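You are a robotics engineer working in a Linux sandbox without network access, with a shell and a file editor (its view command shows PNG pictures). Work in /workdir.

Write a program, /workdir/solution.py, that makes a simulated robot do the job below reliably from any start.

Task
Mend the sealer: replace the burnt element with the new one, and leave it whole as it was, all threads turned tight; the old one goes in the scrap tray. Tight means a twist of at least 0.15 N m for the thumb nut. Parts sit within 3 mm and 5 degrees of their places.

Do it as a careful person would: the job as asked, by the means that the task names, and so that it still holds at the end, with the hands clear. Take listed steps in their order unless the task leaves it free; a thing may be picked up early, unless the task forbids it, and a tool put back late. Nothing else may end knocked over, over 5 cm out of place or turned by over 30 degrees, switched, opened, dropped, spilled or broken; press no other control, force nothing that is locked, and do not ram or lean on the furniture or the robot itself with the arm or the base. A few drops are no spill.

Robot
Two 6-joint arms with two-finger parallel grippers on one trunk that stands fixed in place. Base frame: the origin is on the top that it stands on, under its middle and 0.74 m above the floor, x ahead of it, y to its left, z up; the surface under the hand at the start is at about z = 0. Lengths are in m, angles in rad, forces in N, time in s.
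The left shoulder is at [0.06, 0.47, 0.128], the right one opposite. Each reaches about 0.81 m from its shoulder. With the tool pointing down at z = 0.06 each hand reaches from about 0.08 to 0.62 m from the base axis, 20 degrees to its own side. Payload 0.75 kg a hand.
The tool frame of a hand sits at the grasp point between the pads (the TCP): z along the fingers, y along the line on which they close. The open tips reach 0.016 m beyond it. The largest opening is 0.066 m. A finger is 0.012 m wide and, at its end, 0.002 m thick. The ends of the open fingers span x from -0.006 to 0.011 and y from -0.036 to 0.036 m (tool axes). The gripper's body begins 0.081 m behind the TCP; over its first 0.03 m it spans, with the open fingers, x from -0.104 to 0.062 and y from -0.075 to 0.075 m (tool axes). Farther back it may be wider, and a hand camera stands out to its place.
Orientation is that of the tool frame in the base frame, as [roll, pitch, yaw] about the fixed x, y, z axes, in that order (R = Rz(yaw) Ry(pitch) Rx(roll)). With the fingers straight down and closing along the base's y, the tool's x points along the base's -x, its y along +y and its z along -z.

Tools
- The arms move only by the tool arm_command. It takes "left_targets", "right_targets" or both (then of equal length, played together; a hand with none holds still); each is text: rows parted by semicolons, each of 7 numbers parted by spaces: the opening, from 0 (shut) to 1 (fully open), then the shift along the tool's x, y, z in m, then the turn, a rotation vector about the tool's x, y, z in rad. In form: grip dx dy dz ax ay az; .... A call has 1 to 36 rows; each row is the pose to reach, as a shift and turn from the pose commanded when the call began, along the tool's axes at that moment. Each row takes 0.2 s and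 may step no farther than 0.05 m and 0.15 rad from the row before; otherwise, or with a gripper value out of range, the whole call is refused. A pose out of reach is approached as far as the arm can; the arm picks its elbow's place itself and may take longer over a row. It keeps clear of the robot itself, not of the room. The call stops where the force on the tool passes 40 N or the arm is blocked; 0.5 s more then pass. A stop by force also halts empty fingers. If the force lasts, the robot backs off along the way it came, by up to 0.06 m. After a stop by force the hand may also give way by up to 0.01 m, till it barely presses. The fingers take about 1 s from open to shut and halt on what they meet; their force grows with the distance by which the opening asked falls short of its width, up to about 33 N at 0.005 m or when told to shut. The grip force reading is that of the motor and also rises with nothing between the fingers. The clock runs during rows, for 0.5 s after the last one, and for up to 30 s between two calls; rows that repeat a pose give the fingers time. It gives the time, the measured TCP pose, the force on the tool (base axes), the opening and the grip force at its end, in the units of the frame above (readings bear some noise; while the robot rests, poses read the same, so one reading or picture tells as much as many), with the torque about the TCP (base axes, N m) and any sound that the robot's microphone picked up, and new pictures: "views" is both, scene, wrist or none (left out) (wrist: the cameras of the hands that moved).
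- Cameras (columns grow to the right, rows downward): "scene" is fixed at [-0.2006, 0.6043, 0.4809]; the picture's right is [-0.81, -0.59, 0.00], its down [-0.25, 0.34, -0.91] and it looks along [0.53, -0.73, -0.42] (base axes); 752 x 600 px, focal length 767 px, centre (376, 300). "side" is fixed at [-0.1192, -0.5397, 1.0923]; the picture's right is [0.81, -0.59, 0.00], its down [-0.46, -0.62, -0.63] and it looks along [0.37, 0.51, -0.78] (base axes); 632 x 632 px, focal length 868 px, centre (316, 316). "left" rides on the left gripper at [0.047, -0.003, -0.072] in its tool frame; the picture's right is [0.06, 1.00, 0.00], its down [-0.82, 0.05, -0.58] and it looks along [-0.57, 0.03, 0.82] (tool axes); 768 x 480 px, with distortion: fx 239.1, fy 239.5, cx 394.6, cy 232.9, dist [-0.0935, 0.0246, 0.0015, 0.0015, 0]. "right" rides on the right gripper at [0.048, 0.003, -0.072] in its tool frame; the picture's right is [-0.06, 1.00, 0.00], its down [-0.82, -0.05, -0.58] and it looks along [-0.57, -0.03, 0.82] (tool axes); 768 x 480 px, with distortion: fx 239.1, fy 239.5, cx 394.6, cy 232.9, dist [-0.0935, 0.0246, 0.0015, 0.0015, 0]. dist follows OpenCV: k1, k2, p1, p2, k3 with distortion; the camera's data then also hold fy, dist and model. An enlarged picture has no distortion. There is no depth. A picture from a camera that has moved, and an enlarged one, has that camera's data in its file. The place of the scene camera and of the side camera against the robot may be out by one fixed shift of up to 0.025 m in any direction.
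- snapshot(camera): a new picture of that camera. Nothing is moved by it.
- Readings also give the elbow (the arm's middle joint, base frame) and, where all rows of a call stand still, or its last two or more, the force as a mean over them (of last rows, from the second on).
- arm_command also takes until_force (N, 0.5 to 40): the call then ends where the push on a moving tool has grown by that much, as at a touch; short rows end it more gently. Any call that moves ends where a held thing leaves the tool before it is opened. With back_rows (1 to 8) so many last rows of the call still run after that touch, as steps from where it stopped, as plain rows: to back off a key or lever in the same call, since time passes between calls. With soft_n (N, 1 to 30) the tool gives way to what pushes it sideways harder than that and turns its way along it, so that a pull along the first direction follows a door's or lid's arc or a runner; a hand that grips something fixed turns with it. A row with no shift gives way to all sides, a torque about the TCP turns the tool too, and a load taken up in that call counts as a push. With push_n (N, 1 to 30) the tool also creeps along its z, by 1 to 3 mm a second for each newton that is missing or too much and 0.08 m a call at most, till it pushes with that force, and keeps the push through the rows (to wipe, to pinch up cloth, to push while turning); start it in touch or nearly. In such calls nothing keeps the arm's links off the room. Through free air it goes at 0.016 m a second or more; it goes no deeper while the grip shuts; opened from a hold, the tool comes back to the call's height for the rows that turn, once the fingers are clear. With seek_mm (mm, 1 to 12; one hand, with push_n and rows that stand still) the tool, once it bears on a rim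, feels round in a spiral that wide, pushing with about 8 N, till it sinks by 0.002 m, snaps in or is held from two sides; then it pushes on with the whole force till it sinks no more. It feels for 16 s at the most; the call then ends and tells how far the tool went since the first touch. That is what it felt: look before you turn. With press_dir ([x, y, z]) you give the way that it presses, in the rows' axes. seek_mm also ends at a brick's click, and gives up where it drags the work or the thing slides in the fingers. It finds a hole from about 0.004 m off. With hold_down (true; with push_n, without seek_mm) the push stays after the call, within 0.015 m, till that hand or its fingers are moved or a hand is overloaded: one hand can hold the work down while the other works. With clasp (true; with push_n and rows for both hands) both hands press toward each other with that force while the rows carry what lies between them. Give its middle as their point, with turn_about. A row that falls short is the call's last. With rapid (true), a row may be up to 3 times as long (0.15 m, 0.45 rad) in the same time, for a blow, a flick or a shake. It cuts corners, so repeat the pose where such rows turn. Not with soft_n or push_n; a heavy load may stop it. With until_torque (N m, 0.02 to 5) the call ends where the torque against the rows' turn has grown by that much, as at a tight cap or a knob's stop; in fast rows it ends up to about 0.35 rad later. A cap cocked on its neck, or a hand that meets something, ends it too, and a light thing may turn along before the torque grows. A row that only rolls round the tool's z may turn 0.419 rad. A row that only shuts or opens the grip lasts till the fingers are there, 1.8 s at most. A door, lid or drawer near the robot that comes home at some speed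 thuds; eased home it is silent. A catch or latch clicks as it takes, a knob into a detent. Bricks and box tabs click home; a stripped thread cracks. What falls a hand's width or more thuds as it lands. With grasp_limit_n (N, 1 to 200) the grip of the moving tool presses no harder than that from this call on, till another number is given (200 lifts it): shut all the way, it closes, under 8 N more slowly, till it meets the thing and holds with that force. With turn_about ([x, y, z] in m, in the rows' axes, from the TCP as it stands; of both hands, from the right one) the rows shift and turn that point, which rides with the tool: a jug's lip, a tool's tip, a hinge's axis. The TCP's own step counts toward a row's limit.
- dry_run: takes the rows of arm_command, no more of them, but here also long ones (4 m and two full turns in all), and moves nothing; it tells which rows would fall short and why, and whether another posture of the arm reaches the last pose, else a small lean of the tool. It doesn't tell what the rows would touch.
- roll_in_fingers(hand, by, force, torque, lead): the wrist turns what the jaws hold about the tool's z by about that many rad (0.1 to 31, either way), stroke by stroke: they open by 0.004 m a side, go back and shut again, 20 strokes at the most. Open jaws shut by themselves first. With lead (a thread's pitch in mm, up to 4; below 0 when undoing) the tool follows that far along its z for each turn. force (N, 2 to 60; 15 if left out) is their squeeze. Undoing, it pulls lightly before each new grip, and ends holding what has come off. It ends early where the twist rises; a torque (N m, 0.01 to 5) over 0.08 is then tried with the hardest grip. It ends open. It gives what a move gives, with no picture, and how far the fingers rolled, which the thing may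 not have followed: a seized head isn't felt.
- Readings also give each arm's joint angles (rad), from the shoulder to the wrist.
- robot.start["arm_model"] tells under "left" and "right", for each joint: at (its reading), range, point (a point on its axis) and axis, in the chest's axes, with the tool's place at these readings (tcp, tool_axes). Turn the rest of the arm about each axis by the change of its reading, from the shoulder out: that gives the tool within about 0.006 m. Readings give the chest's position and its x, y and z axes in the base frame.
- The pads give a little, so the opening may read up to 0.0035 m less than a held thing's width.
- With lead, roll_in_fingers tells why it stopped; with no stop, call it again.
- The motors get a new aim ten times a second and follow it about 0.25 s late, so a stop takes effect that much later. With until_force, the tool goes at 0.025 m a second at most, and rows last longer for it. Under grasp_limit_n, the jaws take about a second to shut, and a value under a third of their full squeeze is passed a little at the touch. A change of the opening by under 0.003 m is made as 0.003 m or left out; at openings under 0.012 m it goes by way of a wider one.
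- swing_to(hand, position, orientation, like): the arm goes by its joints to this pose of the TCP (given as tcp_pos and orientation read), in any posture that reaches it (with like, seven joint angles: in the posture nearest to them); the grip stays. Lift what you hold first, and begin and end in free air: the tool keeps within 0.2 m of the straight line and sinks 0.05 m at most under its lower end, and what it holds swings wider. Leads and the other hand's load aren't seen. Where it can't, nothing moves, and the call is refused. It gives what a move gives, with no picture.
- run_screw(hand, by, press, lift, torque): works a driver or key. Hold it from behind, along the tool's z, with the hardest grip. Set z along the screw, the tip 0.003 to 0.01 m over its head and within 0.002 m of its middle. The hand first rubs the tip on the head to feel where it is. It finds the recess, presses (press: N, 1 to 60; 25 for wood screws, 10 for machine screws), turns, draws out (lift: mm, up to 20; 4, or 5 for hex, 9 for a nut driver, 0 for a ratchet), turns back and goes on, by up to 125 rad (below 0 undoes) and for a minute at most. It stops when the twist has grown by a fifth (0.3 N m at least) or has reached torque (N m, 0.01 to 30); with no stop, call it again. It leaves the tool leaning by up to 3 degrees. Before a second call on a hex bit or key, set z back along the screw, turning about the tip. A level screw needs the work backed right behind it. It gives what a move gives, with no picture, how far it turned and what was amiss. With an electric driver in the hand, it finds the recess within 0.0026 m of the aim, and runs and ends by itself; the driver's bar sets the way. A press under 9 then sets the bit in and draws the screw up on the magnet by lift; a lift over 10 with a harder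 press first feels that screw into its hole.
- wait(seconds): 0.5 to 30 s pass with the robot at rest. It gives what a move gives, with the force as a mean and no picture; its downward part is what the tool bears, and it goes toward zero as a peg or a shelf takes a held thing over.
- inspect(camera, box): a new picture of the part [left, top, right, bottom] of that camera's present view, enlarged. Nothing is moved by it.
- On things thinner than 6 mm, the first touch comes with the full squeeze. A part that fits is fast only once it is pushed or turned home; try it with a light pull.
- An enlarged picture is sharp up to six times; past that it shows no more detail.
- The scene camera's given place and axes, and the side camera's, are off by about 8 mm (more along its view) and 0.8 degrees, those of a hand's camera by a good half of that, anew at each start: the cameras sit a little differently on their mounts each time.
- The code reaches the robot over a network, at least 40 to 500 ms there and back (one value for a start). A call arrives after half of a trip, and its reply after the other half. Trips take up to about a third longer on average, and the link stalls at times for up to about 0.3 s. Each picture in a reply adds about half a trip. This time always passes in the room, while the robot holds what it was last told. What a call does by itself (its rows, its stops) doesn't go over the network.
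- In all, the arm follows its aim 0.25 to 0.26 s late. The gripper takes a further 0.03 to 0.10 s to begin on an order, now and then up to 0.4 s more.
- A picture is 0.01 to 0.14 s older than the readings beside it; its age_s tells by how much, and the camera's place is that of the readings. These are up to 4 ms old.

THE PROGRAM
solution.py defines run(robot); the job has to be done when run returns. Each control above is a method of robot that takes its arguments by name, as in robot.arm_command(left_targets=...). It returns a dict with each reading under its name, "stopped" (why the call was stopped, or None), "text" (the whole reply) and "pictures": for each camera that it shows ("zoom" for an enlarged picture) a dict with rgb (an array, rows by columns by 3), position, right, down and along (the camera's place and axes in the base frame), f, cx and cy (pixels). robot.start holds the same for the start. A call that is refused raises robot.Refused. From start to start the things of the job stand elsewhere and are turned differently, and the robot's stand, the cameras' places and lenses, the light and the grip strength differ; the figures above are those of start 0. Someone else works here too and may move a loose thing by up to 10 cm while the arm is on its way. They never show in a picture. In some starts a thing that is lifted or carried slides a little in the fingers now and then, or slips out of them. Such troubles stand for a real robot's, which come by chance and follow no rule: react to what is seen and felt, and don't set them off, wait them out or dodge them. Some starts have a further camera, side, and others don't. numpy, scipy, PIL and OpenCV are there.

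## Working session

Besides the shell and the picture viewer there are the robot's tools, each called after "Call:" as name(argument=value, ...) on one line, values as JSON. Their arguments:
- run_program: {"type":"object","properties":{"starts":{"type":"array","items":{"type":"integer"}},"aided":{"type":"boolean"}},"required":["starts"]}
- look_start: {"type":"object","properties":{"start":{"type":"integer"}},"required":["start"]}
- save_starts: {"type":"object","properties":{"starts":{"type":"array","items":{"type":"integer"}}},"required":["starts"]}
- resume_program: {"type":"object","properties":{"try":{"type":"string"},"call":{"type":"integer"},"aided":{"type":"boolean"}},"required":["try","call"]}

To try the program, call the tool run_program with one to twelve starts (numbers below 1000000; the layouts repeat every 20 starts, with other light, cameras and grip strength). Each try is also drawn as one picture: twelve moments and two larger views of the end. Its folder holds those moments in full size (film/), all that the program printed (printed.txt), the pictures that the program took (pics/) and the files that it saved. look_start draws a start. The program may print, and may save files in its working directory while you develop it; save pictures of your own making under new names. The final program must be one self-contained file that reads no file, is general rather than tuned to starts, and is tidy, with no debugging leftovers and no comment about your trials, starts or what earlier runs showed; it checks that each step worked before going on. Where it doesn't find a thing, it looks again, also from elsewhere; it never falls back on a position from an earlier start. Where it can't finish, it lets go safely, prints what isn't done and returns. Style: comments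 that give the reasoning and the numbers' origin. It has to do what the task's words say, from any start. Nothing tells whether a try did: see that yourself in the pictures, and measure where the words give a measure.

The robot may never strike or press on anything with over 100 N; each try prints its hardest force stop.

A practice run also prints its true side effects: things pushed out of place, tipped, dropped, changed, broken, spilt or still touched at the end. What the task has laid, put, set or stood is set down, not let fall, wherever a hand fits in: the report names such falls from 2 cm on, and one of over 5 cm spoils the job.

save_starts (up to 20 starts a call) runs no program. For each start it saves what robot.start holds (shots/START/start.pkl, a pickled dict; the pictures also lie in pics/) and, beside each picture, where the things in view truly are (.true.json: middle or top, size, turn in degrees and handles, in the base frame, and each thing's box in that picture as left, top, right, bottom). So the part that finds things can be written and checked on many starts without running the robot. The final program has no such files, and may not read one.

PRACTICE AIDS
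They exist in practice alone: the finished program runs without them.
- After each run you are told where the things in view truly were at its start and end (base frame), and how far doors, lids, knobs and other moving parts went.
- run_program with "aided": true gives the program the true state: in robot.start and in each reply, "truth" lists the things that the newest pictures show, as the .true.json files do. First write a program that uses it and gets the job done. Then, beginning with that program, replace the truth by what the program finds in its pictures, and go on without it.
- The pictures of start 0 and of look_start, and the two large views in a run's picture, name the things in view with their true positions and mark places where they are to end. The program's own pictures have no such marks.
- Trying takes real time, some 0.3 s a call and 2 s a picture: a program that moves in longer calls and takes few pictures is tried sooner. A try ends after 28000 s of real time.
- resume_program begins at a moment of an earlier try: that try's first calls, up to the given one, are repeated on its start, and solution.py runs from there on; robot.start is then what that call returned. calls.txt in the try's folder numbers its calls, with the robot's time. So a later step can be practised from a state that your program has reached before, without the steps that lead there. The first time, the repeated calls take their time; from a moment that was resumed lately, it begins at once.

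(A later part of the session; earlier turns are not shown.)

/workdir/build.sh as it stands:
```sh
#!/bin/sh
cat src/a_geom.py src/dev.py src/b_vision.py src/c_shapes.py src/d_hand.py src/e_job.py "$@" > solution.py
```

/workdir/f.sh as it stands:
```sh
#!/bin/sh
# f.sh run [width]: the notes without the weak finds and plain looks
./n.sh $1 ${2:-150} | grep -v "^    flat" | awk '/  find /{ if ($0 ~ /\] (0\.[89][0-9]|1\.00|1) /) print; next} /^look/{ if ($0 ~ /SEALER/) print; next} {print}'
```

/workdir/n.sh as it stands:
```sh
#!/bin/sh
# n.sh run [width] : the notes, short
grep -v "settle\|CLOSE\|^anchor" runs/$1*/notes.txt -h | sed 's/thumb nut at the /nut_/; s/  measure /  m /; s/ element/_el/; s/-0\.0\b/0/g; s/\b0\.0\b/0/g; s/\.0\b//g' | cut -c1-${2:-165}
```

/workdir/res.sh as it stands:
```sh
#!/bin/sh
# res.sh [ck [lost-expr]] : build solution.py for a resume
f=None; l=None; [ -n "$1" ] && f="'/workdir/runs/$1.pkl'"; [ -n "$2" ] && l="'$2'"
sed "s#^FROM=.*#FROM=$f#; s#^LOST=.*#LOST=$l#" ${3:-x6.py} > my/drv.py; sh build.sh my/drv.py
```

Call:
resume_program(try="042_start7", call=224, aided=true)

```text
start 7: the program crashed; ended at 444 s after 53 calls; force stops 0; side effects: none; picture: runs/054_start7/film.png
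truly, at the start (base frame, m): new element middle [0.465, -0.102, 0.021], turned -89.0 degrees; element cover middle [0.278, -0.065, 0.067], turned -90.0 degrees; thumb nut middle [0.263, 0.005, 0.07], turned -90.0 degrees; thumb nut middle [0.263, -0.135, 0.07], turned -90.0 degrees; burnt element middle [0.297, -0.065, 0.069], turned -90.0 degrees; scrap top [0.327, 0.175, 0.004], turned -90.0 degrees; spare sealer arm middle [0.297, -0.35, 0.25], turned to 125.0 degrees (shut 0.0, open 125.0); spare sealer middle [0.291, -0.09, 0.056], turned -90.0 degrees; scrap tray middle [0.327, 0.175, 0.013], turned -90.0 degrees; element rest middle [0.465, -0.102, 0.008], turned -89.0 degrees; leaflet middle [0.648, 0.002, 0.133], turned -91.0 degrees; bottle cap middle [0.237, 0.405, 0.011], turned 90.0 degrees; refill bottle middle [0.327, 0.465, 0.07], turned -168.0 degrees; refill bottle middle [0.412, 0.465, 0.07], turned -121.0 degrees
truly, at the end (base frame, m): new element middle [0.319, 0.054, 0.063], turned 91.0 degrees; element cover middle [0.142, -0.069, 0.009], turned -89.0 degrees; thumb nut middle [0.129, -0.211, 0.009], turned -67.0 degrees; thumb nut middle [0.179, -0.206, 0.009], turned -23.0 degrees; burnt element middle [0.329, 0.176, 0.009], turned 0.0 degrees; scrap top [0.327, 0.175, 0.004], turned -90.0 degrees; scrap tray middle [0.327, 0.175, 0.013], turned -90.0 degrees; spare sealer arm middle [0.298, -0.35, 0.25], turned to 125.0 degrees (shut 0.0, open 125.0); spare sealer middle [0.289, -0.09, 0.056], turned -89.0 degrees; element rest middle [0.465, -0.102, 0.008], turned -89.0 degrees; leaflet middle [0.648, 0.002, 0.133], turned -91.0 degrees; bottle cap middle [0.237, 0.405, 0.011], turned 90.0 degrees; refill bottle middle [0.327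, 0.465, 0.07], turned -168.0 degrees; refill bottle middle [0.412, 0.465, 0.07], turned -121.0 degrees; bottle cap middle [0.237, 0.465, 0.011], turned 90.0 degrees
truly, parts that move: spare sealer arm turns from 0 (shut) to 125 (open) degrees: 125 at the start, 125 to 125 on the way, 125 at the end
jutting TRUE [26.5 118.5] top 67 yaw 180 tilt 0 call 277
Traceback (most recent call last):
  File "solution.py", line 2093, in run
    attempts('second',second)
    ~~~~~~~~^^^^^^^^^^^^^^^^^
  File "solution.py", line 2075, in attempts
    step(); return True
    ~~~~^^
  File "solution.py", line 2088, in second
    print('jutting',truth_of(robot,part),'call',robot.n); save('j',robot,(job,k))
                                                          ~~~~^^^^^^^^^^^^^^^^^^^
  File "solution.py", line 192, in save
    pickle.dump((robot.n,st,plain(things)),open('ck_%s.pkl'%name,'wb')); note('CHECKPOINT',name,'call',robot.n)
    ~~~~~~~~~~~^^^^^^^^^^^^^^^^^^^^^^^^^^^^^^^^^^^^^^^^^^^^^^^^^^^^^^^^
_pickle.PicklingError: Can't pickle <class '<run_path>.Job'>: import of module '<run_path>' failed
```

```bash
cd /workdir && sed -i "s/; save('j',robot,(job,k))//" x11.py && ./res.sh 042_start7/ck_6 "" x11.py
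```

```text
(no output)
```

Call:
resume_program(try="042_start7", call=224, aided=true)

```text
start 7: the program ran to its end; ended at 1240 s after 365 calls; force stops 0; side effects: none; picture: runs/055_start7/film.png
truly, at the start (base frame, m): new element middle [0.465, -0.102, 0.021], turned -89.0 degrees; element cover middle [0.278, -0.065, 0.067], turned -90.0 degrees; thumb nut middle [0.263, 0.005, 0.07], turned -90.0 degrees; thumb nut middle [0.263, -0.135, 0.07], turned -90.0 degrees; burnt element middle [0.297, -0.065, 0.069], turned -90.0 degrees; scrap top [0.327, 0.175, 0.004], turned -90.0 degrees; spare sealer arm middle [0.297, -0.35, 0.25], turned to 125.0 degrees (shut 0.0, open 125.0); spare sealer middle [0.291, -0.09, 0.056], turned -90.0 degrees; scrap tray middle [0.327, 0.175, 0.013], turned -90.0 degrees; element rest middle [0.465, -0.102, 0.008], turned -89.0 degrees; leaflet middle [0.648, 0.002, 0.133], turned -91.0 degrees; bottle cap middle [0.237, 0.405, 0.011], turned 90.0 degrees; refill bottle middle [0.327, 0.465, 0.07], turned -168.0 degrees; refill bottle middle [0.412, 0.465, 0.07], turned -121.0 degrees
truly, at the end (base frame, m): new element middle [0.295, -0.066, 0.069], turned 90.0 degrees; element cover middle [0.142, -0.069, 0.009], turned -89.0 degrees; thumb nut middle [0.129, -0.211, 0.009], turned -67.0 degrees; thumb nut middle [0.179, -0.206, 0.009], turned -23.0 degrees; burnt element middle [0.349, 0.123, 0.025], turned -90.0 degrees; scrap top [0.327, 0.193, 0.004], turned -92.0 degrees; spare sealer middle [0.289, -0.09, 0.056], turned -89.0 degrees; element rest middle [0.466, -0.102, 0.008], turned -89.0 degrees; bottle cap middle [0.237, 0.405, 0.011], turned 90.0 degrees; scrap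 tray middle [0.327, 0.193, 0.013], turned -92.0 degrees; spare sealer arm middle [0.298, -0.35, 0.25], turned to 125.0 degrees (shut 0.0, open 125.0); bottle cap middle [0.237, 0.465, 0.011], turned 90.0 degrees; refill bottle middle [0.327, 0.465, 0.07], turned -168.0 degrees; bottle cap middle [0.237, 0.525, 0.011], turned 90.0 degrees; refill bottle middle [0.412, 0.465, 0.07], turned -121.0 degrees; refill bottle middle [0.327, 0.55, 0.07], turned 98.0 degrees
truly, parts that move: spare sealer arm turns from 0 (shut) to 125 (open) degrees: 125 at the start, 125 to 125 on the way, 125 at the end
SETBACK first : the right hand was stopped in row 11 (right hand): the held thing left the tool; the comma call 243
SETBACK first : the left hand cannot reach where it has to go call 295
SETBACK first : the new element is not where it was call 302
SETBACK second : the new element is not where it was call 391
SETBACK second : the new element is not where it was call 435
jutting TRUE [23.5 117.5] top 67 yaw 180 tilt 0 call 503
turned upside down TRUE [15.5 118.6] top 67 yaw 178 tilt 180 call 521
finished True
```

```bash
cd /workdir && ./f.sh 055_start7 175 | grep -v "^sealer\|gap \[\|grasp off" | cut -c1-175 | head -110
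```

```text
look 0 r 0.93 192 moved [0.3 0.2 -0.1] [-18 -40.2 185.9][-0.1 -0.1] gap 66 SEALER AT (0.289, -0.09, -89, 0)
  find new_el upright [25] 0.89 178 [170.5 -39.6 25.3][0 0 0]  TRUE [169.8 -40.1] top 25 yaw 0 tilt 0
grasp right (Way(end=-1, offset=0.04, lean=0.2617993877991494), 3) [11 16.7]
  m new_el 1.00 225 [169.4 -39.1 25.1][-0.1 -0.1 -0.2]  moved [-1.1 0.1 0.2]  TRUE [169.8 -40.1] top 25 yaw 0 tilt 0
  m new_el 0.93 211 [169.3 -38.7 25.1][-0.2 -0.1 -0.3]  moved [-0.1 0 -0.1]  TRUE [169.8 -40.1] top 25 yaw 0 tilt 0
  m new_el 0.92 208 [169.3 -38.6 25][-0.1 0 -0.3]  moved [0 -0.1 -0.1]  TRUE [169.8 -40.1] top 25 yaw 0 tilt 0
  m new_el 0.94 185 [167.8 -38.4 48.3][0.1 -15.3 -0.9]  moved [-1.2 0.1 2.8] held [-0.4 0.1 3][-0.1 0 -0.2] TRUE [169.8 -40.1] top 50 yaw -1 tilt 18
STOP stopped in row 11 (right hand): the held thing left the tool; the commanded pose is now the measured one
SETBACK the right hand was stopped in row 11 (right hand): the held thing left the tool; the commanded pose is now the measured one call 243
  find new_el upright [10] 0.83 135 [187.8 8 14.2][0 -0.1 16.3] ASKEW TRUE [177.5 -0.2] top 37 yaw 27 tilt 171
  find new_el upside down [10] 0.87 116 [192.5 12.2 10.1][0 -0.1 15.9]  TRUE [177.5 -0.2] top 37 yaw 27 tilt 171
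  find new_el on its side [30] 0.85 110 [166.1 2.5 30.5][11.5 -17.8 24.6] ASKEW TRUE [177.5 -0.2] top 37 yaw 27 tilt 171
  find new_el upside down [25] 0.87 123 [174.2 0.5 25.3][0 -0.1 16.3]  TRUE [177.5 -0.2] top 37 yaw 27 tilt 171
  find new_el on its side [50] 0.92 119 [145.3 -20.3 50][9.3 -14.4 23.6] ASKEW TRUE [177.5 -0.2] top 37 yaw 27 tilt 171
  find new_el upside down [45] 0.80 114 [150.8 -13.4 44.8][0 0.1 16.4]  TRUE [177.5 -0.2] top 37 yaw 27 tilt 171
  ribbon 0 of 21
grasp right (Way(end=-1, offset=0.04, lean=0.3490658503988659), 4) [4 17.4]
  ribbon 0 of 44
  m new_el 1.00 124 [176.3 -0.1 21.2][7.3 1.4 26.6] ASKEW moved [-10.8 -7.4 9.1]  TRUE [177.5 -0.2] top 37 yaw 27 tilt 171
grasp right (Way(end=-1, offset=0.04, lean=0.2617993877991494), 3) [4.4 14.4]
  ribbon 0 of 40
  m new_el 1.00 142 [176.1 -0.3 21.5][7.9 -0.1 26.6] ASKEW moved [-0.3 -0.3 0.1]  TRUE [177.5 -0.2] top 37 yaw 27 tilt 171
  ribbon 0 of 52
  m new_el 1.00 142 [176.1 0 22][8.3 -1.7 26.4] ASKEW moved [-0.2 0.3 0.1]  TRUE [177.5 -0.2] top 37 yaw 27 tilt 171
  ribbon 0 of 54
  m new_el 1.00 142 [176.1 0.2 22][8.3 -2.2 26.5] ASKEW moved [-0.1 0.1 -0.4]  TRUE [177.5 -0.2] top 37 yaw 27 tilt 171
  m new_el 1.00 130 [175.9 0.5 46][20.4 14.9 -152.7] ASKEW moved [-0.4 -1.6 2.6] held [0.2 0.9 3][1.3 0 -0.1] TRUE [178.5 0.8] top 63 yaw 26 tilt 159
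  m new_el 0.97 140 [18.9 112.4 172][-7.4 -0.2 0.8] ASKEW moved [-0.4 0.3 -6.3] held [-0.1 1.3 -3.4][-6.2 -0.1 0.3] TRUE [20.4 109.6] top 184 yaw 180 tilt 173
  m new_el 0.99 143 [24.4 119.4 96.2][-0.4 -0.3 -0.1] ASKEW moved [0 0 0.2] held [-0.2 1.3 -3.1][-6.3 -0.1 0.3] TRUE [25.5 118.5] top 96 yaw 179 tilt 180
  set down [0.6 -0.4 2.2][-0.2 -0.4 -0.3] [1.1 1.  9.7]
  find new_el on its side [15] 0.95 72 [28.7 225.7 22][8.6 7.5 -91.3] ASKEW TRUE [25.5 118.5] top 67 yaw 179 tilt 180
  find new_el on its side [30] 0.94 73 [40.1 216.3 28][7.8 8 -90.4] ASKEW TRUE [25.5 118.5] top 67 yaw 179 tilt 180
  find new_el upside down [25] 0.81 72 [39.3 219.9 25.8][-0.1 -0.1 89.2] ASKEW TRUE [25.5 118.5] top 67 yaw 179 tilt 180
  find new_el on its side [50] 0.94 65 [30.1 216.1 45.3][-9 -4.3 -84.4] ASKEW TRUE [25.5 118.5] top 67 yaw 179 tilt 180
  find new_el upright [69] 1.00 67 [24.1 118 68.9][0 0 -0.4]  TRUE [25.5 118.5] top 67 yaw 179 tilt 180
  find new_el on its side [74] 0.98 42 [20.3 115.6 74][0 0 -0.4]  TRUE [25.5 118.5] top 67 yaw 179 tilt 180
  find new_el upside down [69] 1.00 67 [24.1 117.9 69][0 0 -0.5]  TRUE [25.5 118.5] top 67 yaw 179 tilt 180
grasp left (Way(end=-1, offset=0.04, lean=0.17453292519943295), 2) [4.2 7.2]
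  m new_el 0.68 79 [35.7 236.1 26.2][2.5 -2 -91.3] ASKEW moved [-5.7 19.8 -1.9]  TRUE [25.5 118.5] top 67 yaw 179 tilt 180
grasp left (Way(end=-1, offset=0.04, lean=-0.08726646259971647), 1) [7.4 8.4]
  m new_el 0.72 93 [26.8 235.6 18.4][-23.8 -26.3 -89.8] ASKEW moved [-10.6 0 -9.1]  TRUE [25.5 118.5] top 67 yaw 179 tilt 180
SETBACK the left hand cannot reach where it has to go call 295
grasp left (Way(end=1, offset=0.04, lean=0), 0) [-1.2 -0.2]
  MISS new_el 0.53 69 [26 214.8 24.6][0.1 0 -90] ASKEW moved [-0.8 -20.8 6.2]  TRUE [25.5 118.5] top 67 yaw 179 tilt 180
SETBACK the new_el is not where it was call 302
  find new_el upright [69] 0.94 102 [22.7 119.7 69.1][0 0 -0.7]  TRUE [25.5 118.5] top 67 yaw 179 tilt 180
  find new_el on its side [74] 1.00 93 [14.7 122.3 75.9][-0.4 -15.9 -1.1] ASKEW TRUE [25.5 118.5] top 67 yaw 179 tilt 180
  find new_el upside down [69] 1.00 102 [22.9 119.6 68.9][0 0 -0.7]  TRUE [25.5 118.5] top 67 yaw 179 tilt 180
  ribbon 0 of 7
  ribbon 0 of 9
  m new_el 1.00 111 [25.3 119.8 68.3][0.2 0 -0.6]  moved [2 -0.2 -1.2]  TRUE [25.5 118.5] top 67 yaw 179 tilt 180
  ribbon 0 of 23
  m new_el 1.00 116 [25.4 119.8 68.3][0.1 0 -0.6]  moved [-0.2 -0.1 -0.4]  TRUE [25.5 118.5] top 67 yaw 179 tilt 180
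  find new_el on its side [15] 0.86 60 [24.7 235.8 14.6][-5.9 8.7 89.3] ASKEW TRUE [23.5 119.5] top 72 yaw 180 tilt 90
  find new_el upright [25] 1.00 101 [35.8 234.1 24.8][-0.1 0 89.4]  TRUE [23.5 119.5] top 72 yaw 180 tilt 90
  find new_el upside down [25] 0.97 67 [36 234 24.8][-0.1 0 89.4]  TRUE [23.5 119.5] top 72 yaw 180 tilt 90
  find new_el upright [45] 0.87 85 [35.7 224.8 40.1][-0.1 0 89.1] ASKEW TRUE [23.5 119.5] top 72 yaw 180 tilt 90
  find new_el upside down [45] 0.90 61 [35.6 224.8 40.5][-0.1 0 89.6] ASKEW TRUE [23.5 119.5] top 72 yaw 180 tilt 90
  find new_el on its side [74] 1.00 65 [21.6 63.1 74.1][0 0 0.1]  TRUE [23.5 119.5] top 72 yaw 180 tilt 90
  find new_el upside down [69] 1.00 67 [21 118.3 69.3][0 -0.1 0.1]  TRUE [23.5 119.5] top 72 yaw 180 tilt 90
  ribbon 32 of 32
grasp left (Way(end=-1, offset=0.04, lean=0.2617993877991494), 3) [4.7 7.7]
  m new_el 0.83 172 [24.5 238.9 21.1][-0.1 0 89.1] ASKEW moved [-9.3 4.4 -3.7]  TRUE [23.5 119.5] top 72 yaw 180 tilt 90
  m new_el 0.76 159 [23.4 238.8 20.8][0 0 89]  moved [-0.2 0.3 -1.3]  TRUE [23.5 119.5] top 72 yaw 180 tilt 90
grasp left (Way(end=-1, offset=0.04, lean=0), 0) [6.1 6.1]
  m new_el 0.85 177 [25.5 239.5 20.8][0 0 89.2]  moved [2.1 1.1 -0.4]  TRUE [23.5 119.5] top 72 yaw 180 tilt 90
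  m new_el 0.82 170 [22.4 239.4 21][-0.1 -0.1 89.2]  moved [-2.1 -0.2 0]  TRUE [23.5 119.5] top 72 yaw 180 tilt 90
  m new_el 0.86 174 [23 239.3 18.7][-0.2 -0.2 89.1] ASKEW moved [2.1 -0.3 -2.3]  TRUE [23.5 119.5] top 72 yaw 180 tilt 90
  m new_el 0.99 196 [31.1 239.1 37.3][0.4 -0.1 89] ASKEW moved [8.2 -0.1 -3.3] held [0 -8.2 -3.2][-0.2 0 0.1] TRUE [23.5 119.5] top 72 yaw 180 tilt 90
  MISS new_el 0.53 104 [21.5 9.1 175.6][0.4 -0.3 0] ASKEW moved [0 0.2 0.7] held [0 -8.2 -3.2][-0.2 0 0.1] TRUE [23.5 119.5] top 72 yaw 180 tilt 90
  m new_el 0.62 122 [23.4 0.8 95.2][0.1 0 0] ASKEW moved [0 0 0] held [0 -8.2 -3.2][-0.2 0 0.1] TRUE [23.5 119.5] top 72 yaw 180 tilt 90
  SHORT [14.5]
  set down [0.4 -1.8 16.3][-1.3 -0.7 0.1] [ 2.6 -4.7 20.5]
  m new_el 0.91 190 [24.7 -2.8 77.6][5.8 -0.2 0.2] ASKEW moved [1 -2.2 3.7]  TRUE [23.5 119.5] top 72 yaw 180 tilt 90
grasp left (Way(end=-1, offset=0.04, lean=0.2617993877991494), 3) [12 20]
  m new_el 0.91 190 [24.7 -2.5 78.2][6.3 0.3 0.1] ASKEW moved [-0.1 0.3 0.6]  TRUE [23.5 119.5] top 72 yaw 180 tilt 90
  m new_el 0.85 177 [24.6 -2.5 78.9][6.7 1.6 0.2] ASKEW moved [-0.1 0 0.6]  TRUE [23.5 119.5] top 72 yaw 180 tilt 90
  m new_el 0.69 144 [24.4 -2.5 78.9][6.7 2.1 0.3] ASKEW moved [-0.1 0 0]  TRUE [23.5 119.5] top 72 yaw 180 tilt 90
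  m new_el 0.60 119 [21.4 -3.7 101.9][5.6 -14.7 -0.7] ASKEW moved [-0.5 -1.3 1] held [-0.2 -1.2 1.2][-0.3 0 0.2] TRUE [23.5 119.5] top 72 yaw 180 tilt 90
  m new_el 0.56 111 [24.6 119.2 175.1][0 0 -0.2] ASKEW moved [-0.2 -1.2 1.3] held [-0.2 -1.2 1.3][-0.3 0 0.2] TRUE [23.5 119.5] top 72 yaw 180 tilt 90
  m new_el 0.71 140 [24.7 121 95.1][0.3 0.2 -0.2] ASKEW moved [0 0 0] held [-0.1 -1.2 1.3][-0.3 0 0.2] TRUE [23.5 119.5] top 72 yaw 180 tilt 90
  SHORT [13.9]
  set down [1.4 -1.4 15.4][-1.3 -0.8 -0.4] [-5.9  9.2 16. ]
  MISS new_el 0.42 85 [19.5 136.5 67][0 0 -2.3]  moved [-6.4 17.2 -9.1]  TRUE [23.8 192.5] top 88 yaw 178 tilt 90
SETBACK the new_el is not where it was call 391
  find new_el on its side [15] 0.82 50 [39.2 215.1 14.9][0 0 8.6]  TRUE [23.8 192.5] top 88 yaw 178 tilt 90
  find new_el upright [25] 0.82 82 [32.8 180.6 25.2][-0.2 -4.2 8] ASKEW TRUE [23.8 192.5] top 88 yaw 178 tilt 90
  find new_el upside down [45] 0.83 49 [24.7 158.7 51.4][0 0 9] ASKEW TRUE [23.8 192.5] top 88 yaw 178 tilt 90
  find new_el upright [45] 0.86 140 [22.5 211.8 46.7][-14.6 0.4 -2.3] ASKEW TRUE [23.8 192.5] top 88 yaw 178 tilt 90
  find new_el upright [69] 0.83 173 [22.3 211.5 57.9][-16 0.6 -2.3] ASKEW TRUE [23.8 192.5] top 88 yaw 178 tilt 90
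  ribbon 64 of 66
grasp left (Way(end=-1, offset=0.04, lean=0), 0) [15 20]
  m new_el 0.89 180 [22.6 214.3 57.5][-20.8 -0.1 -2.2] ASKEW moved [0.2 2.8 -0.7]  TRUE [23.8 192.5] top 88 yaw 178 tilt 90
  m new_el 0.79 164 [22.5 214.2 57.3][-20.8 -0.6 -2.1] ASKEW moved [-0.1 -0.1 -0.2]  TRUE [23.8 192.5] top 88 yaw 178 tilt 90
  m new_el 0.75 157 [22.6 214 56.8][-21 -0.8 -2.1] ASKEW moved [0 -0.3 -0.5]  TRUE [23.8 192.5] top 88 yaw 178 tilt 90
  m new_el 0.75 148 [23.2 214 77.9][-20.6 2.3 -2.5] ASKEW moved [-0.1 1 0.9] held [-0.2 0.7 1.2][-2 0 0.2] TRUE [23.8 192.5] top 88 yaw 178 tilt 90
  MISS new_el 0.53 105 [22 118.5 174.9][-2.1 0.4 0.2] ASKEW moved [-0.1 0.7 0.8] held [0 0 0][0 0 0] TRUE [23.8 192.5] top 88 yaw 178 tilt 90
  m new_el 0.59 117 [22.6 120.4 95.5][-2 0.2 0] ASKEW moved [-0.1 0.7 0.9] held [-0.1 0.7 0.9][-2.2 0 0.2] TRUE [22.9 196.5] top 86 yaw 179 tilt 90
  SHORT [12]
  set down [-0.3 -1.7 13.7][-1.1 -0.5 -0.2] [-5.1  9.7 16. ]
  MISS new_el 0.24 45 [11.1 109.4 66.9][0 0 -3.9]  moved [-12.7 -8.6 -13.9]  TRUE [20.9 200.6] top 85 yaw 180 tilt 90
SETBACK the new_el is not where it was call 435
  find new_el on its side [15] 0.95 55 [33.5 193.4 26.3][0.1 0 10.4] ASKEW TRUE [20.9 200.6] top 85 yaw 180 tilt 90
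  find new_el upside down [10] 1.00 39 [39.2 218.2 8][-6.9 8.6 7] ASKEW TRUE [20.9 200.6] top 85 yaw 180 tilt 90
  find new_el on its side [30] 0.89 58 [32.2 190.5 30][0 0 10.3]  TRUE [20.9 200.6] top 85 yaw 180 tilt 90
  find new_el on its side [50] 1.00 60 [25.5 173.7 50][0 0 10.6]  TRUE [20.9 200.6] top 85 yaw 180 tilt 90
  find new_el on its side [30] 0.91 86 [19.2 201.3 30.1][0 0 -0.4]  TRUE [20.9 200.6] top 85 yaw 180 tilt 90
  find new_el on its side [50] 0.99 91 [19.6 194.2 49.9][0 0 -0.2]  TRUE [20.9 200.6] top 85 yaw 180 tilt 90
  find new_el on its side [74] 0.95 123 [19.9 191.8 66.6][0 0 -0.4] ASKEW TRUE [20.9 200.6] top 85 yaw 180 tilt 90
grasp left (Way(end=-1, offset=0.04, lean=0), 0) [15 20]
```

```bash
cd /workdir && cat mont.py; grep -n "find new element on its side \[74" runs/055_start7/notes.txt | cut -c1-100; grep -n "^look" runs/055_start7/notes.txt | awk -F: '{print $1":"$2}' | cut -c1-20 | tr '\n' ' ' | cut -c1-1500
```

```text
import sys,pickle,cv2,numpy as np,glob
def mont(ims,out,cols=3,w=660):
    ims=[cv2.resize(i,(w,int(w*i.shape[0]/i.shape[1])),interpolation=cv2.INTER_AREA) for i in ims]
    h=max(i.shape[0] for i in ims)
    ims=[np.vstack([i,np.zeros((h-i.shape[0],w,3),np.uint8)]) for i in ims]
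    while len(ims)%cols: ims.append(np.zeros_like(ims[0]))
    cv2.imwrite(out,np.vstack([np.hstack(ims[i:i+cols]) for i in range(0,len(ims),cols)]))
if __name__=='__main__':
    run=sorted(glob.glob('runs/*'))[-1] if sys.argv[1]=='-' else sys.argv[1]
    L=pickle.load(open(run+'/log.pkl','rb'))
    sel=sys.argv[3:] 
    ims=[]
    for i,(n,p,d) in enumerate(L):
        if p is None or sel and n not in sel and str(i) not in sel: continue
        im=p['rgb'][:,:,::-1].copy(); [cv2.circle(im,tuple(((x+.5)*8-4).astype(int)),10,(0,255,0) if o else (0,0,255),-1,cv2.LINE_AA,3) for P,I in d.get('dots',[]) for x,o in zip(P,I)]; cv2.putText(im,'%d %s'%(i,n),(5,25),0,0.8,(0,255,255),2); ims.append(im)
    mont(ims,'my/m.png',int(sys.argv[2]),min(768,1600//int(sys.argv[2])))
43:  find new element on its side [74.0] 0.74 96 [95.8 5.7 79.4][-0.0 -0.1 16.8] ASKEW TRUE [177.5 -
104:  find new element on its side [74.0] 0.98 42 [20.3 115.6 74.0][-0.0 0.0 -0.4]  TRUE [25.5 118.5
149:  find new element on its side [74.0] 1.00 93 [14.7 122.3 75.9][-0.4 -15.9 -1.1] ASKEW TRUE [25.
190:  find new element on its side [74.0] 1.00 65 [21.6 63.1 74.1][0.0 -0.0 0.1]  TRUE [23.5 119.5] 
274:  find new element on its side [74.0] 0.48 63 [-48.3 37.5 74.0][0.0 0.0 0.1]  TRUE [23.8 192.5] 
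299:  find new element on its side [74.0] 0.55 72 [25.3 193.0 79.8][0.0 -0.0 -3.5] ASKEW TRUE [23.8 
363:  find new element on its side [74.0] 0.63 71 [6.8 208.1 74.3][-3.3 2.9 9.1] ASKEW TRUE [20.9 20
385:  find new element on its side [74.0] 0.95 123 [19.9 191.8 66.6][-0.0 0.0 -0.4] ASKEW TRUE [20.9
496:  find new element on its side [74.0] 0.50 65 [-48.1 38.0 74.0][-0.0 -0.0 -0.0]  TRUE [15.5 118.
2:look 0 r 0.93 192  3:look 1 r 1.00 144  6:look 2 r 0.00 0 mo 8:look 3 r 0.00 0 mo 12:look 4 r 0.00 0 m 16:look 5 r 0.23 3 m 22:look 6 r 0.95 201 23:look 7 r 1.00 142 48:look 8 r 0.00 0 m 53:look 9 r 0.00 0 m 56:look 10 r 0.00 0  62:look 11 r 0.00 0  77:look 12 r 0.00 0  79:look 13 r 0.99 10 81:look 14 r 1.00 88 84:look 15 r 1.00 15 108:look 16 l 0.92 1 109:look 17 l 0.00 0 113:look 18 l 0.00 0 118:look 19 l 0.92 1 120:look 20 l 0.92 1 125:look 21 l 0.94 1 127:look 22 r 0.94 1 128:look 23 r 0.88 1 153:look 24 l 0.93 1 154:look 25 l 0.88 1 157:look 26 l 0.85 1 167:look 27 l 0.53 8 173:look 28 l 0.93 1 194:look 29 l 1.00 9 197:look 30 l 0.00 0 201:look 31 l 0.80 4 203:look 32 l 0.00 0 207:look 33 l 0.00 0 212:look 34 l 0.00 0 214:look 35 l 0.99 1 216:look 36 l 0.99 1 220:look 37 l 1.00 2 224:look 38 l 1.00 1 226:look 39 l 1.00 1 229:look 40 l 0.97 1 238:look 41 l 1.00 8 240:look 42 l 0.72 3 242:look 43 l 0.96 1 246:look 44 l 1.00 2 251:look 45 l 0.89 1 252:look 46 l 0.87 1 277:look 47 l 0.99 2 304:look 48 l 0.95 2 306:look 49 l 0.84 1 314:look 50 l 0.85 2 330:look 51 l 0.92 1 332:look 52 l 0.62 4 334:look 53 l 0.98 1 338:look 54 l 0.97 2 343:look 55 l 0.90 1 344:look 56 l 0.91 1 366:look 57 l 0.97 2 389:look 58 l 0.95 2 391:look 59 l 0.82 1 394:look 60 l 0.90 2 396:look 61 l 0.58 1 407:look 62 l 0.49 1 414:look 63 l 0.50 6 416:look 64 l 0.91 1 418:look 65 l 0.95 1 422:look 66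 l 0.88 1 443:look 67 l 0.88 1 445:look 68 l 0.88 1 449:look 69 l 0.86 1 454:look 70 l 0.97 1 456:look 
```

```bash
cd /workdir && cat src/b_vision.py | sed -n 1,282p
```

```text
# ---------------------------------------------------------------------------------------------
# Pictures, and fitting the edges of a known shape to them
# ---------------------------------------------------------------------------------------------

class View:
    """One picture with its lens. `camera` is the camera's pose, at first as the robot gives it."""

    def __init__(self, picture):
        self.rgb = picture['rgb'].astype(np.float32)
        self.height, self.width = self.rgb.shape[:2]
        self.focal = np.array([picture['f'], picture.get('fy', picture['f'])])
        self.centre = np.array([picture['cx'], picture['cy']])
        self.dist = np.array(picture.get('dist', np.zeros(5)), float)
        self.camera = pose(picture['position'],
                           squared_up([picture['right'], picture['down'], picture['along']]))
        self.blocked = np.zeros((self.height, self.width), bool)
        self.close = False
        self.white = np.percentile(self.rgb[::4, ::4].min(-1), 99.5)

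    def project(self, points):
        """Pixels of points given in the camera's frame."""
        z = np.maximum(points[..., 2], 1e-4)
        x, y = np.clip(points[..., 0] / z, -4, 4), np.clip(points[..., 1] / z, -4, 4)
        k1, k2, p1, p2, k3 = self.dist
        r = x * x + y * y
        gain = 1 + r * (k1 + r * (k2 + r * k3))
        return np.stack([x * gain + 2 * p1 * x * y + p2 * (r + 2 * x * x),
                         y * gain + p1 * (r + 2 * y * y) + 2 * p2 * x * y], -1) * self.focal + self.centre

    def pixels(self, points):
        return self.project(apply(inv(self.camera), points))

    def clear(self, pixels, margin=4):
        """Which pixels lie in the picture and are not behind the fingers."""
        u, v = np.moveaxis(np.round(pixels).astype(int), -1, 0)
        inside = (u >= margin) & (v >= margin) & (u < self.width - margin) & (v < self.height - margin)
        return inside & ~self.blocked[np.clip(v, 0, self.height - 1), np.clip(u, 0, self.width - 1)]

    def colours(self, pixels):
        grid = np.clip(pixels, -9, 9999).astype(np.float32)
        return cv2.remap(self.rgb, grid[..., 0], grid[..., 1], cv2.INTER_LINEAR, borderMode=cv2.BORDER_REPLICATE)


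# An edge is known by a quality that is greater inside the shape than outside. All are ratios, so
# that the brightness of the light drops out; the constants keep dark pixels' grain in check.

def blue(rgb):
    return (rgb[..., 2] - rgb[..., 0]) / (rgb.sum(-1) + 25)


def warm(rgb):
    return -blue(rgb)


def light(rgb):
    # The second term stretches the near-whites, which a bright picture squeezes together.
    return 0.3 * np.log(rgb.sum(-1) + 30) - 0.08 * np.log(800 - rgb.sum(-1))


def dark(rgb):
    return -light(rgb)


def steel(rgb):
    return light(rgb) + warm(rgb)


def brass(rgb):
    """Yellower than grey, which the cover's orange and the sealer's blue are not."""
    return np.minimum(2 * rgb[..., 1] - rgb[..., 0] - rgb[..., 2], rgb[..., 0] - rgb[..., 2]) / (rgb.sum(-1) + 25)


def behind(points, eye, low, high):
    """Which points the box from low to high hides from the eye."""
    sight = np.where(abs(points - eye) < 1e-9, 1e-9, points - eye)
    a, b = (np.array(low) - eye) / sight, (np.array(high) - eye) / sight
    enter, leave = np.minimum(a, b).max(1), np.maximum(a, b).min(1)
    return (enter < leave) & (enter < 0.999) & (leave > 0)


class Edges:
    """Points along a shape's edges, each with the edge's direction, its outward side and its quality."""

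    def __init__(self):
        self.points, self.along, self.outward = np.zeros((3, 0, 3))
        self.quality = np.zeros(0, object)
        self.names = np.zeros(0, object)  # DEV
        self.name = ''  # DEV

    def add(self, points, along, outward, quality):
        self.points = np.r_[self.points, points]
        self.along = np.r_[self.along, np.broadcast_to(along, points.shape)]
        self.outward = np.r_[self.outward, np.broadcast_to(outward, points.shape)]
        self.quality = np.r_[self.quality, np.full(len(points), quality, object)]
        self.names = np.r_[self.names, np.full(len(points), self.name, object)]  # DEV

    def keep(self, which):
        self.points, self.along = self.points[which], self.along[which]
        self.outward, self.quality = self.outward[which], self.quality[which]
        self.names = self.names[which]  # DEV
        return self

    def include(self, other, placed):
        self.add(apply(placed, other.points), other.along @ placed[:3, :3].T, other.outward @ placed[:3, :3].T, other.quality)
        self.names[len(self.names) - len(other.names):] = other.names  # DEV

    def line(self, a, b, outward, quality, step=3 * MM):
        a, b = np.array(a, float), np.array(b, float)
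        count = max(2, int(np.linalg.norm(b - a) / step))
        self.add(a + (b - a) * (np.arange(count)[:, None] + 0.5) / count, unit(b - a), outward, quality)

    def rectangle(self, low, high, height, quality, step=4 * MM):
        corners = np.array([[low[0], low[1], height], [high[0], low[1], height],
                            [high[0], high[1], height], [low[0], high[1], height]])
        for a, b in zip(corners, np.roll(corners, -1, 0)):
            self.name = self.name[:4] + ''.join('-.+'[int(c) + 1] for c in np.round(np.cross(unit(b - a), Z)))  # DEV
            self.line(a, b, np.cross(unit(b - a), Z), quality, min(step, np.linalg.norm(b - a) / 6))

    def circle(self, centre, radius, quality, count=16):
        outward = ring(count)
        self.add(np.array(centre) + radius * outward, np.cross(Z, outward), outward, quality)

    def outline(self, low, high, radius, eye, quality, step=4 * MM, foot=True):
        """The outline, seen from the eye, of a box whose edges are rounded by the radius."""
        core = np.array([np.array(low) + radius, np.array(high) - radius])
        for axis, si, sj in itertools.product(range(3), (0, 1), (0, 1)):
            i, j = (axis + 1) % 3, (axis + 2) % 3
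            corner = np.zeros(3)
            corner[[i, j]] = 2 * si - 1, 2 * sj - 1
            a = np.where(corner > 0, core[1], core[0])
            facing = corner * (eye - a) > radius
            if facing[i] == facing[j] or (corner[2] < 0 and not foot):
                continue
            sight = (eye - a) * abs(corner)
            sine = radius / np.linalg.norm(sight)
            normal = np.cross(np.eye(3)[axis], unit(sight))
            normal = normal * np.sign(normal @ corner) * np.sqrt(1 - sine ** 2) + unit(sight) * sine
            a = a + radius * normal
            self.name = self.name[:4] + ''.join('-.+'[int(c) + 1] for c in corner)  # DEV
            length = (core[1] - core[0]) * (1 - abs(corner))
            if length.max() > step:
                self.line(a, a + length, normal, quality, min(step, length.max() / 8))


def find_edges(view, edges, to_camera, reach):
    """Search up to `reach` pixels to both sides of each edge point for a step in its quality.
    Gives the pixels found, the edges' normals there, which points are in sight and which had a step."""
    points = apply(to_camera, edges.points)
    pixels = view.project(points)
    along = unit(view.project(points + 1e-4 * edges.along @ to_camera[:3, :3].T) - pixels)
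    outward = view.project(points + 1e-4 * edges.outward @ to_camera[:3, :3].T) - pixels
    normal = np.c_[along[:, 1], -along[:, 0]]
    normal *= np.sign((outward * normal).sum(1))[:, None]
    offsets = np.arange(-reach - 2, reach + 2.01, 0.5)
    probes = pixels[:, None] + offsets[None, :, None] * normal[:, None]
    rgb = sum(view.colours(probes + k * along[:, None]) for k in (-1, 0, 1)) / 3
    value = np.zeros(rgb.shape[:2], np.float32)
    for quality in set(edges.quality):
        value[edges.quality == quality] = quality(rgb[edges.quality == quality])
    step = value[:, :-8] - value[:, 8:]
    # The lamp's glare bleaches a warm colour. The step in brightness then stands in, though for less than a true one.
    bleached = ((edges.quality == warm) | (edges.quality == brass))[:, None] & (rgb[:, :-8].min(-1) > 240)
    step = np.where(bleached, 0.06 * np.tanh((light(rgb[:, :-8]) - light(rgb[:, 8:])) / 0.06), step)
    step = gaussian_filter1d(step, 1.0, axis=1)
    # Of two like steps the one nearer to the expected place wins.
    score = np.where(view.clear(probes[:, 4:-4]), step * (1 - 0.4 * (offsets[4:-4] / reach) ** 2), -1)
    best, rows = score.argmax(1), np.arange(len(points))
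    # The ratios shift a blurred edge toward its darker side; the change of colour itself does not.
    window = best[:, None] + np.arange(9)
    near = rgb[rows[:, None], window]
    change = np.maximum((np.diff(near, axis=1) * (near[:, -1:] - near[:, :1])).sum(-1), 0) ** 2 + 1e-9
    offset = (change * (offsets[window[:, :-1]] + 0.25)).sum(1) / change.sum(1)
    offset += 0.6 * ((edges.quality == dark) & (near[:, -1, :2].min(1) > 248))  # glare blooms into a hole by so much
    stepped = score[rows, best] > 0.03
    # Where the lamp's glare has burnt out both sides of an edge, the lack of a step says nothing.
    glare = rgb[:, abs(offsets) <= 1.5].min((1, 2)) > max(170, 0.9 * view.white)
    in_sight = view.clear(pixels) & (points[:, 2] > 0.02) & (stepped | ~glare)
    return pixels + offset[:, None] * normal, normal, in_sight, in_sight & stepped


class Fit:
    """The pose of a shape that lays its edges on those in the pictures.

    shape(eye) gives the edges to be seen from a point in the shape's frame. The pose starts at
    `start` and is drawn toward `expected` as the covariance `spread` (shift and turn along the
    shape's own axes) says. The search narrows from `reach` pixels of a plain picture to two.
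    Of the `visible` edge points, `count` lie on an edge in the end; `share` is their part."""

    def __init__(self, views, shape, expected, spread, reach=8, start=None):
        self.expected, self.prior = expected, spread
        self.pose = expected if start is None else start
        stiffness = np.linalg.inv(spread)
        reaches = [reach]
        while reaches[-1] > 1.5:
            reaches.append(reaches[-1] * 0.65)
        for reach in reaches + reaches[-1:]:
            sightings = [self.sight(view, shape, reach) for view in views]
            for tolerance in (1.2, 0.8, 0.5, 0.35):
                slope, error, limit = self.errors(sightings, tolerance)
                # Errors along one edge go together, so a point counts as if good to 1.5 pixels only.
                weight = np.maximum(0, 1 - (error / limit) ** 2) ** 2 / (1.5 + 0.2 * reach) ** 2
                information = slope.T @ (slope * weight[:, None]) + stiffness
                pull = slope.T @ (weight * error) + stiffness @ six(inv(self.pose) @ expected)
                self.pose = self.pose @ small(np.linalg.solve(information, pull))
        self.spread = np.linalg.inv(information)
        self.count = int((abs(error) < limit).sum())
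        self.visible = sum(s[-1] for s in sightings)
        self.share = self.count / max(1, self.visible)
        self.merit = self.count * self.share
        self.dev = sightings, error, limit, getattr(self, 'seen', {})  # DEV

    def sight(self, view, shape, reach):
        zoom = max(1.0, view.focal[0] / 239) if view.close else 1.0
        edges = shape(apply(inv(self.pose), view.camera[:3, 3]))
        if len(edges.points) == 0:
            return view, edges.points, np.zeros((0, 2)), np.zeros((0, 2)), 1, zoom, 0
        reach = int(np.ceil(max(2, reach * zoom)))
        found, normal, in_sight, stepped = find_edges(view, edges, inv(view.camera) @ self.pose, reach)
        self.seen = getattr(self, 'seen', {}); self.seen[id(view)] = (edges, in_sight, stepped)  # DEV
        return view, edges.points[stepped], found[stepped], normal[stepped], reach, zoom, in_sight.sum()

    def errors(self, sightings, tolerance):
        slopes, errors, limits = [], [], []
        for view, points, found, normal, reach, zoom, _ in sightings:
            to_camera = inv(view.camera) @ self.pose
            placed = apply(to_camera, points)
            pixels = view.project(placed)
            shift = np.stack([((view.project(placed + 1e-6 * axis) - pixels) * normal).sum(1) / 1e-6
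                              for axis in to_camera[:3, :3].T], 1)
            slopes.append(np.c_[shift, np.cross(points, shift)])
            errors.append(((found - pixels) * normal).sum(1))
            limits.append(np.full(len(points), max(1.2 * np.sqrt(zoom), reach * tolerance)))
        return np.concatenate(slopes), np.concatenate(errors), np.concatenate(limits)


def best_of(fits):
    return max(fits, key=lambda fit: fit.merit)


def spread_of(shift, turn):
    """A covariance from standard deviations; each is one number or three."""
    return np.diag(np.r_[np.broadcast_to(shift, 3), np.broadcast_to(turn, 3)] ** 2)



def search(view, edges, expected, radius, swing, blur, hidden=None):
    """The level poses at which an outline, laid at the expected height, best matches a picture.

    They lie within `radius` and `swing` of the expected pose and are good to about `blur`. Each edge point
    votes with the step in its quality across the edge; the votes are capped so that no one stark edge wins."""
    sight = expected[:3, 3] - view.camera[:3, 3]
    cell, span = blur / 1.5, np.linalg.norm(edges.points[:, :2], axis=1).max()
    margin = (abs(edges.points[:, 2]).max() + 2 * blur) * np.linalg.norm(sight) / abs(sight[2])
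    n, rim = int(radius / cell), int((span + margin) / cell) + 2
    ticks = np.arange(-n - rim, n + rim + 1) * cell
    grid = expected[:3, 3] + ticks[:, None, None] * X + ticks[None, :, None] * Y
    pixels = view.pixels(grid)
    clear = view.clear(pixels)
    if hidden:
        clear &= ~hidden(grid.reshape(-1, 3)).reshape(clear.shape)
    rgb = view.colours(pixels)
    values = {quality: np.where(clear, quality(rgb), np.nan).astype(np.float32) for quality in set(edges.quality)}
    some = slice(None, None, max(1, len(edges.points) // 70))
    steps = int(swing * span / blur)
    best, best_yaw = np.full((2, 2 * n + 1, 2 * n + 1), -1.0)
    for yaw in yaw_of(expected) + np.linspace(-swing, swing, 2 * steps + 1) * (steps > 0):
        inner, outer = ((edges.points + side * blur * edges.outward)[some] @ rot(yaw * Z).T for side in (-1, 1))
        # Edges below the top are seen where the line of sight to them meets its level.
        inner, outer = (np.round((p - p[:, 2:] * sight / sight[2]) / cell).astype(int) + rim for p in (inner, outer))
        score = np.zeros(best.shape, np.float32)
        for quality, (i, j, _), (k, m, _) in zip(edges.quality[some], inner, outer):
            step = values[quality][i:i + 2 * n + 1, j:j + 2 * n + 1] - values[quality][k:k + 2 * n + 1, m:m + 2 * n + 1]
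            score += np.where(step == step, np.clip(step, -0.08, 0.08), 0)
        best_yaw[score > best] = yaw
        best = np.maximum(best, score)
    poses = []
    for _ in range(4):
        i, j = np.unravel_index(best.argmax(), best.shape)
        poses.append(flat(grid[i + rim, j + rim], best_yaw[i, j]))
        best[max(0, i - 4):i + 5, max(0, j - 4):j + 5] = -1
    return poses
```

```bash
cd /workdir && python mont.py runs/055_start7 2 15 23 24 28; grep -n "element_edges" -A28 src/c_shapes.py | head -70; grep -n "^ELEMENT\|^ON_EDGE\|^RAIL\|^FITTINGS\|^BODY\|^TRAY\|^REST" src/c_shapes.py
```

```text
107:def element_edges(eye, quality, lie, flanks=True):
108-    """A bar with a darker ribbon along its top and a hole near each end."""
109-    edges, bar = Edges(), ON_EDGE if lie == ON_SIDE else ELEMENT
110-    edges.name = 'etop'  # DEV
111-    if flanks:
112-        edges.outline(*bar, 0.1 * MM, eye, quality)
113-    else:
114-        edges.rectangle(*bar, 0, quality)
115-    if lie == UPRIGHT:
116-        edges.include(ribbon_edges(eye), np.eye(4))
117-    edges.name = 'ehole'  # DEV
118-    for hole in ELEMENT_HOLES:
119-        if lie == ON_SIDE:  # only its ends tell how far away it is
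120-            edges.line(bar[1, 1] * unit(hole) - 3 * MM * X, bar[1, 1] * unit(hole) + 3 * MM * X, unit(hole), quality, 0.6 * MM)
121-        else:
122-            edges.circle(hole, 2.7 * MM, dark)
123-    return edges
124-
125-
126-def nut_outline(eye):
127-    """The nut from any side: the outline of knob and collar, both taken as round, and the bore at the near end."""
128-    edges = Edges()
129-    for (radius, foot, top), (other_radius, other_foot, other_top) in ((KNOB, COLLAR), (COLLAR, KNOB)):
130-        body, rim = Edges(), ring(int(radius / (0.2 * MM)))
131-        for height, end in ((foot, -1), (top, 1)):
132-            outer = rim[(rim @ eye > radius) != (end * (eye[2] - height) > 0)]
133-            body.add(radius * outer + height * Z, np.cross(Z, outer), outer + end * Z, brass)
134-        if np.linalg.norm(eye[:2]) > 0.2 * abs(eye[2]):
135-            for turn in np.array([-1, 1]) * np.arccos(min(1, radius / np.linalg.norm(eye[:2]))):
8:BODY = box((-54, 42), (-193, 143), (4, 58))
14:RAIL = box((-5, 5), (-98, 98), (58, 64))
15:FITTINGS = [RAIL] + [stud + box((-3, 3), (-3, 3), (58, 72)) for stud in STUDS]
16:REST = [box((-20, 20), (-70, 70), (0, 4)), box((-20, 20), (-68, -56), (4, 16)), box((-20, 20), (56, 68), (4, 16))]
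17:ELEMENT = box((-7, 7), (-98, 98), (-9, 0))
18:ON_EDGE = box((-4.5, 4.5), (-98, 98), (-14, 0))  # an element that has fallen on its side
20:ELEMENT_HOLES = np.array([[0, -88, 0], [0, 88, 0]]) * MM
27:TRAY = box((-50, 50), (-125, 125), (-25, 0))
28:TRAY_WALLS = [box(x, y, (-25, 0)) for x, y in (((-50, -47), (-125, 125)), ((47, 50), (-125, 125)),
30:TRAY_FLOOR = 4 * MM
```

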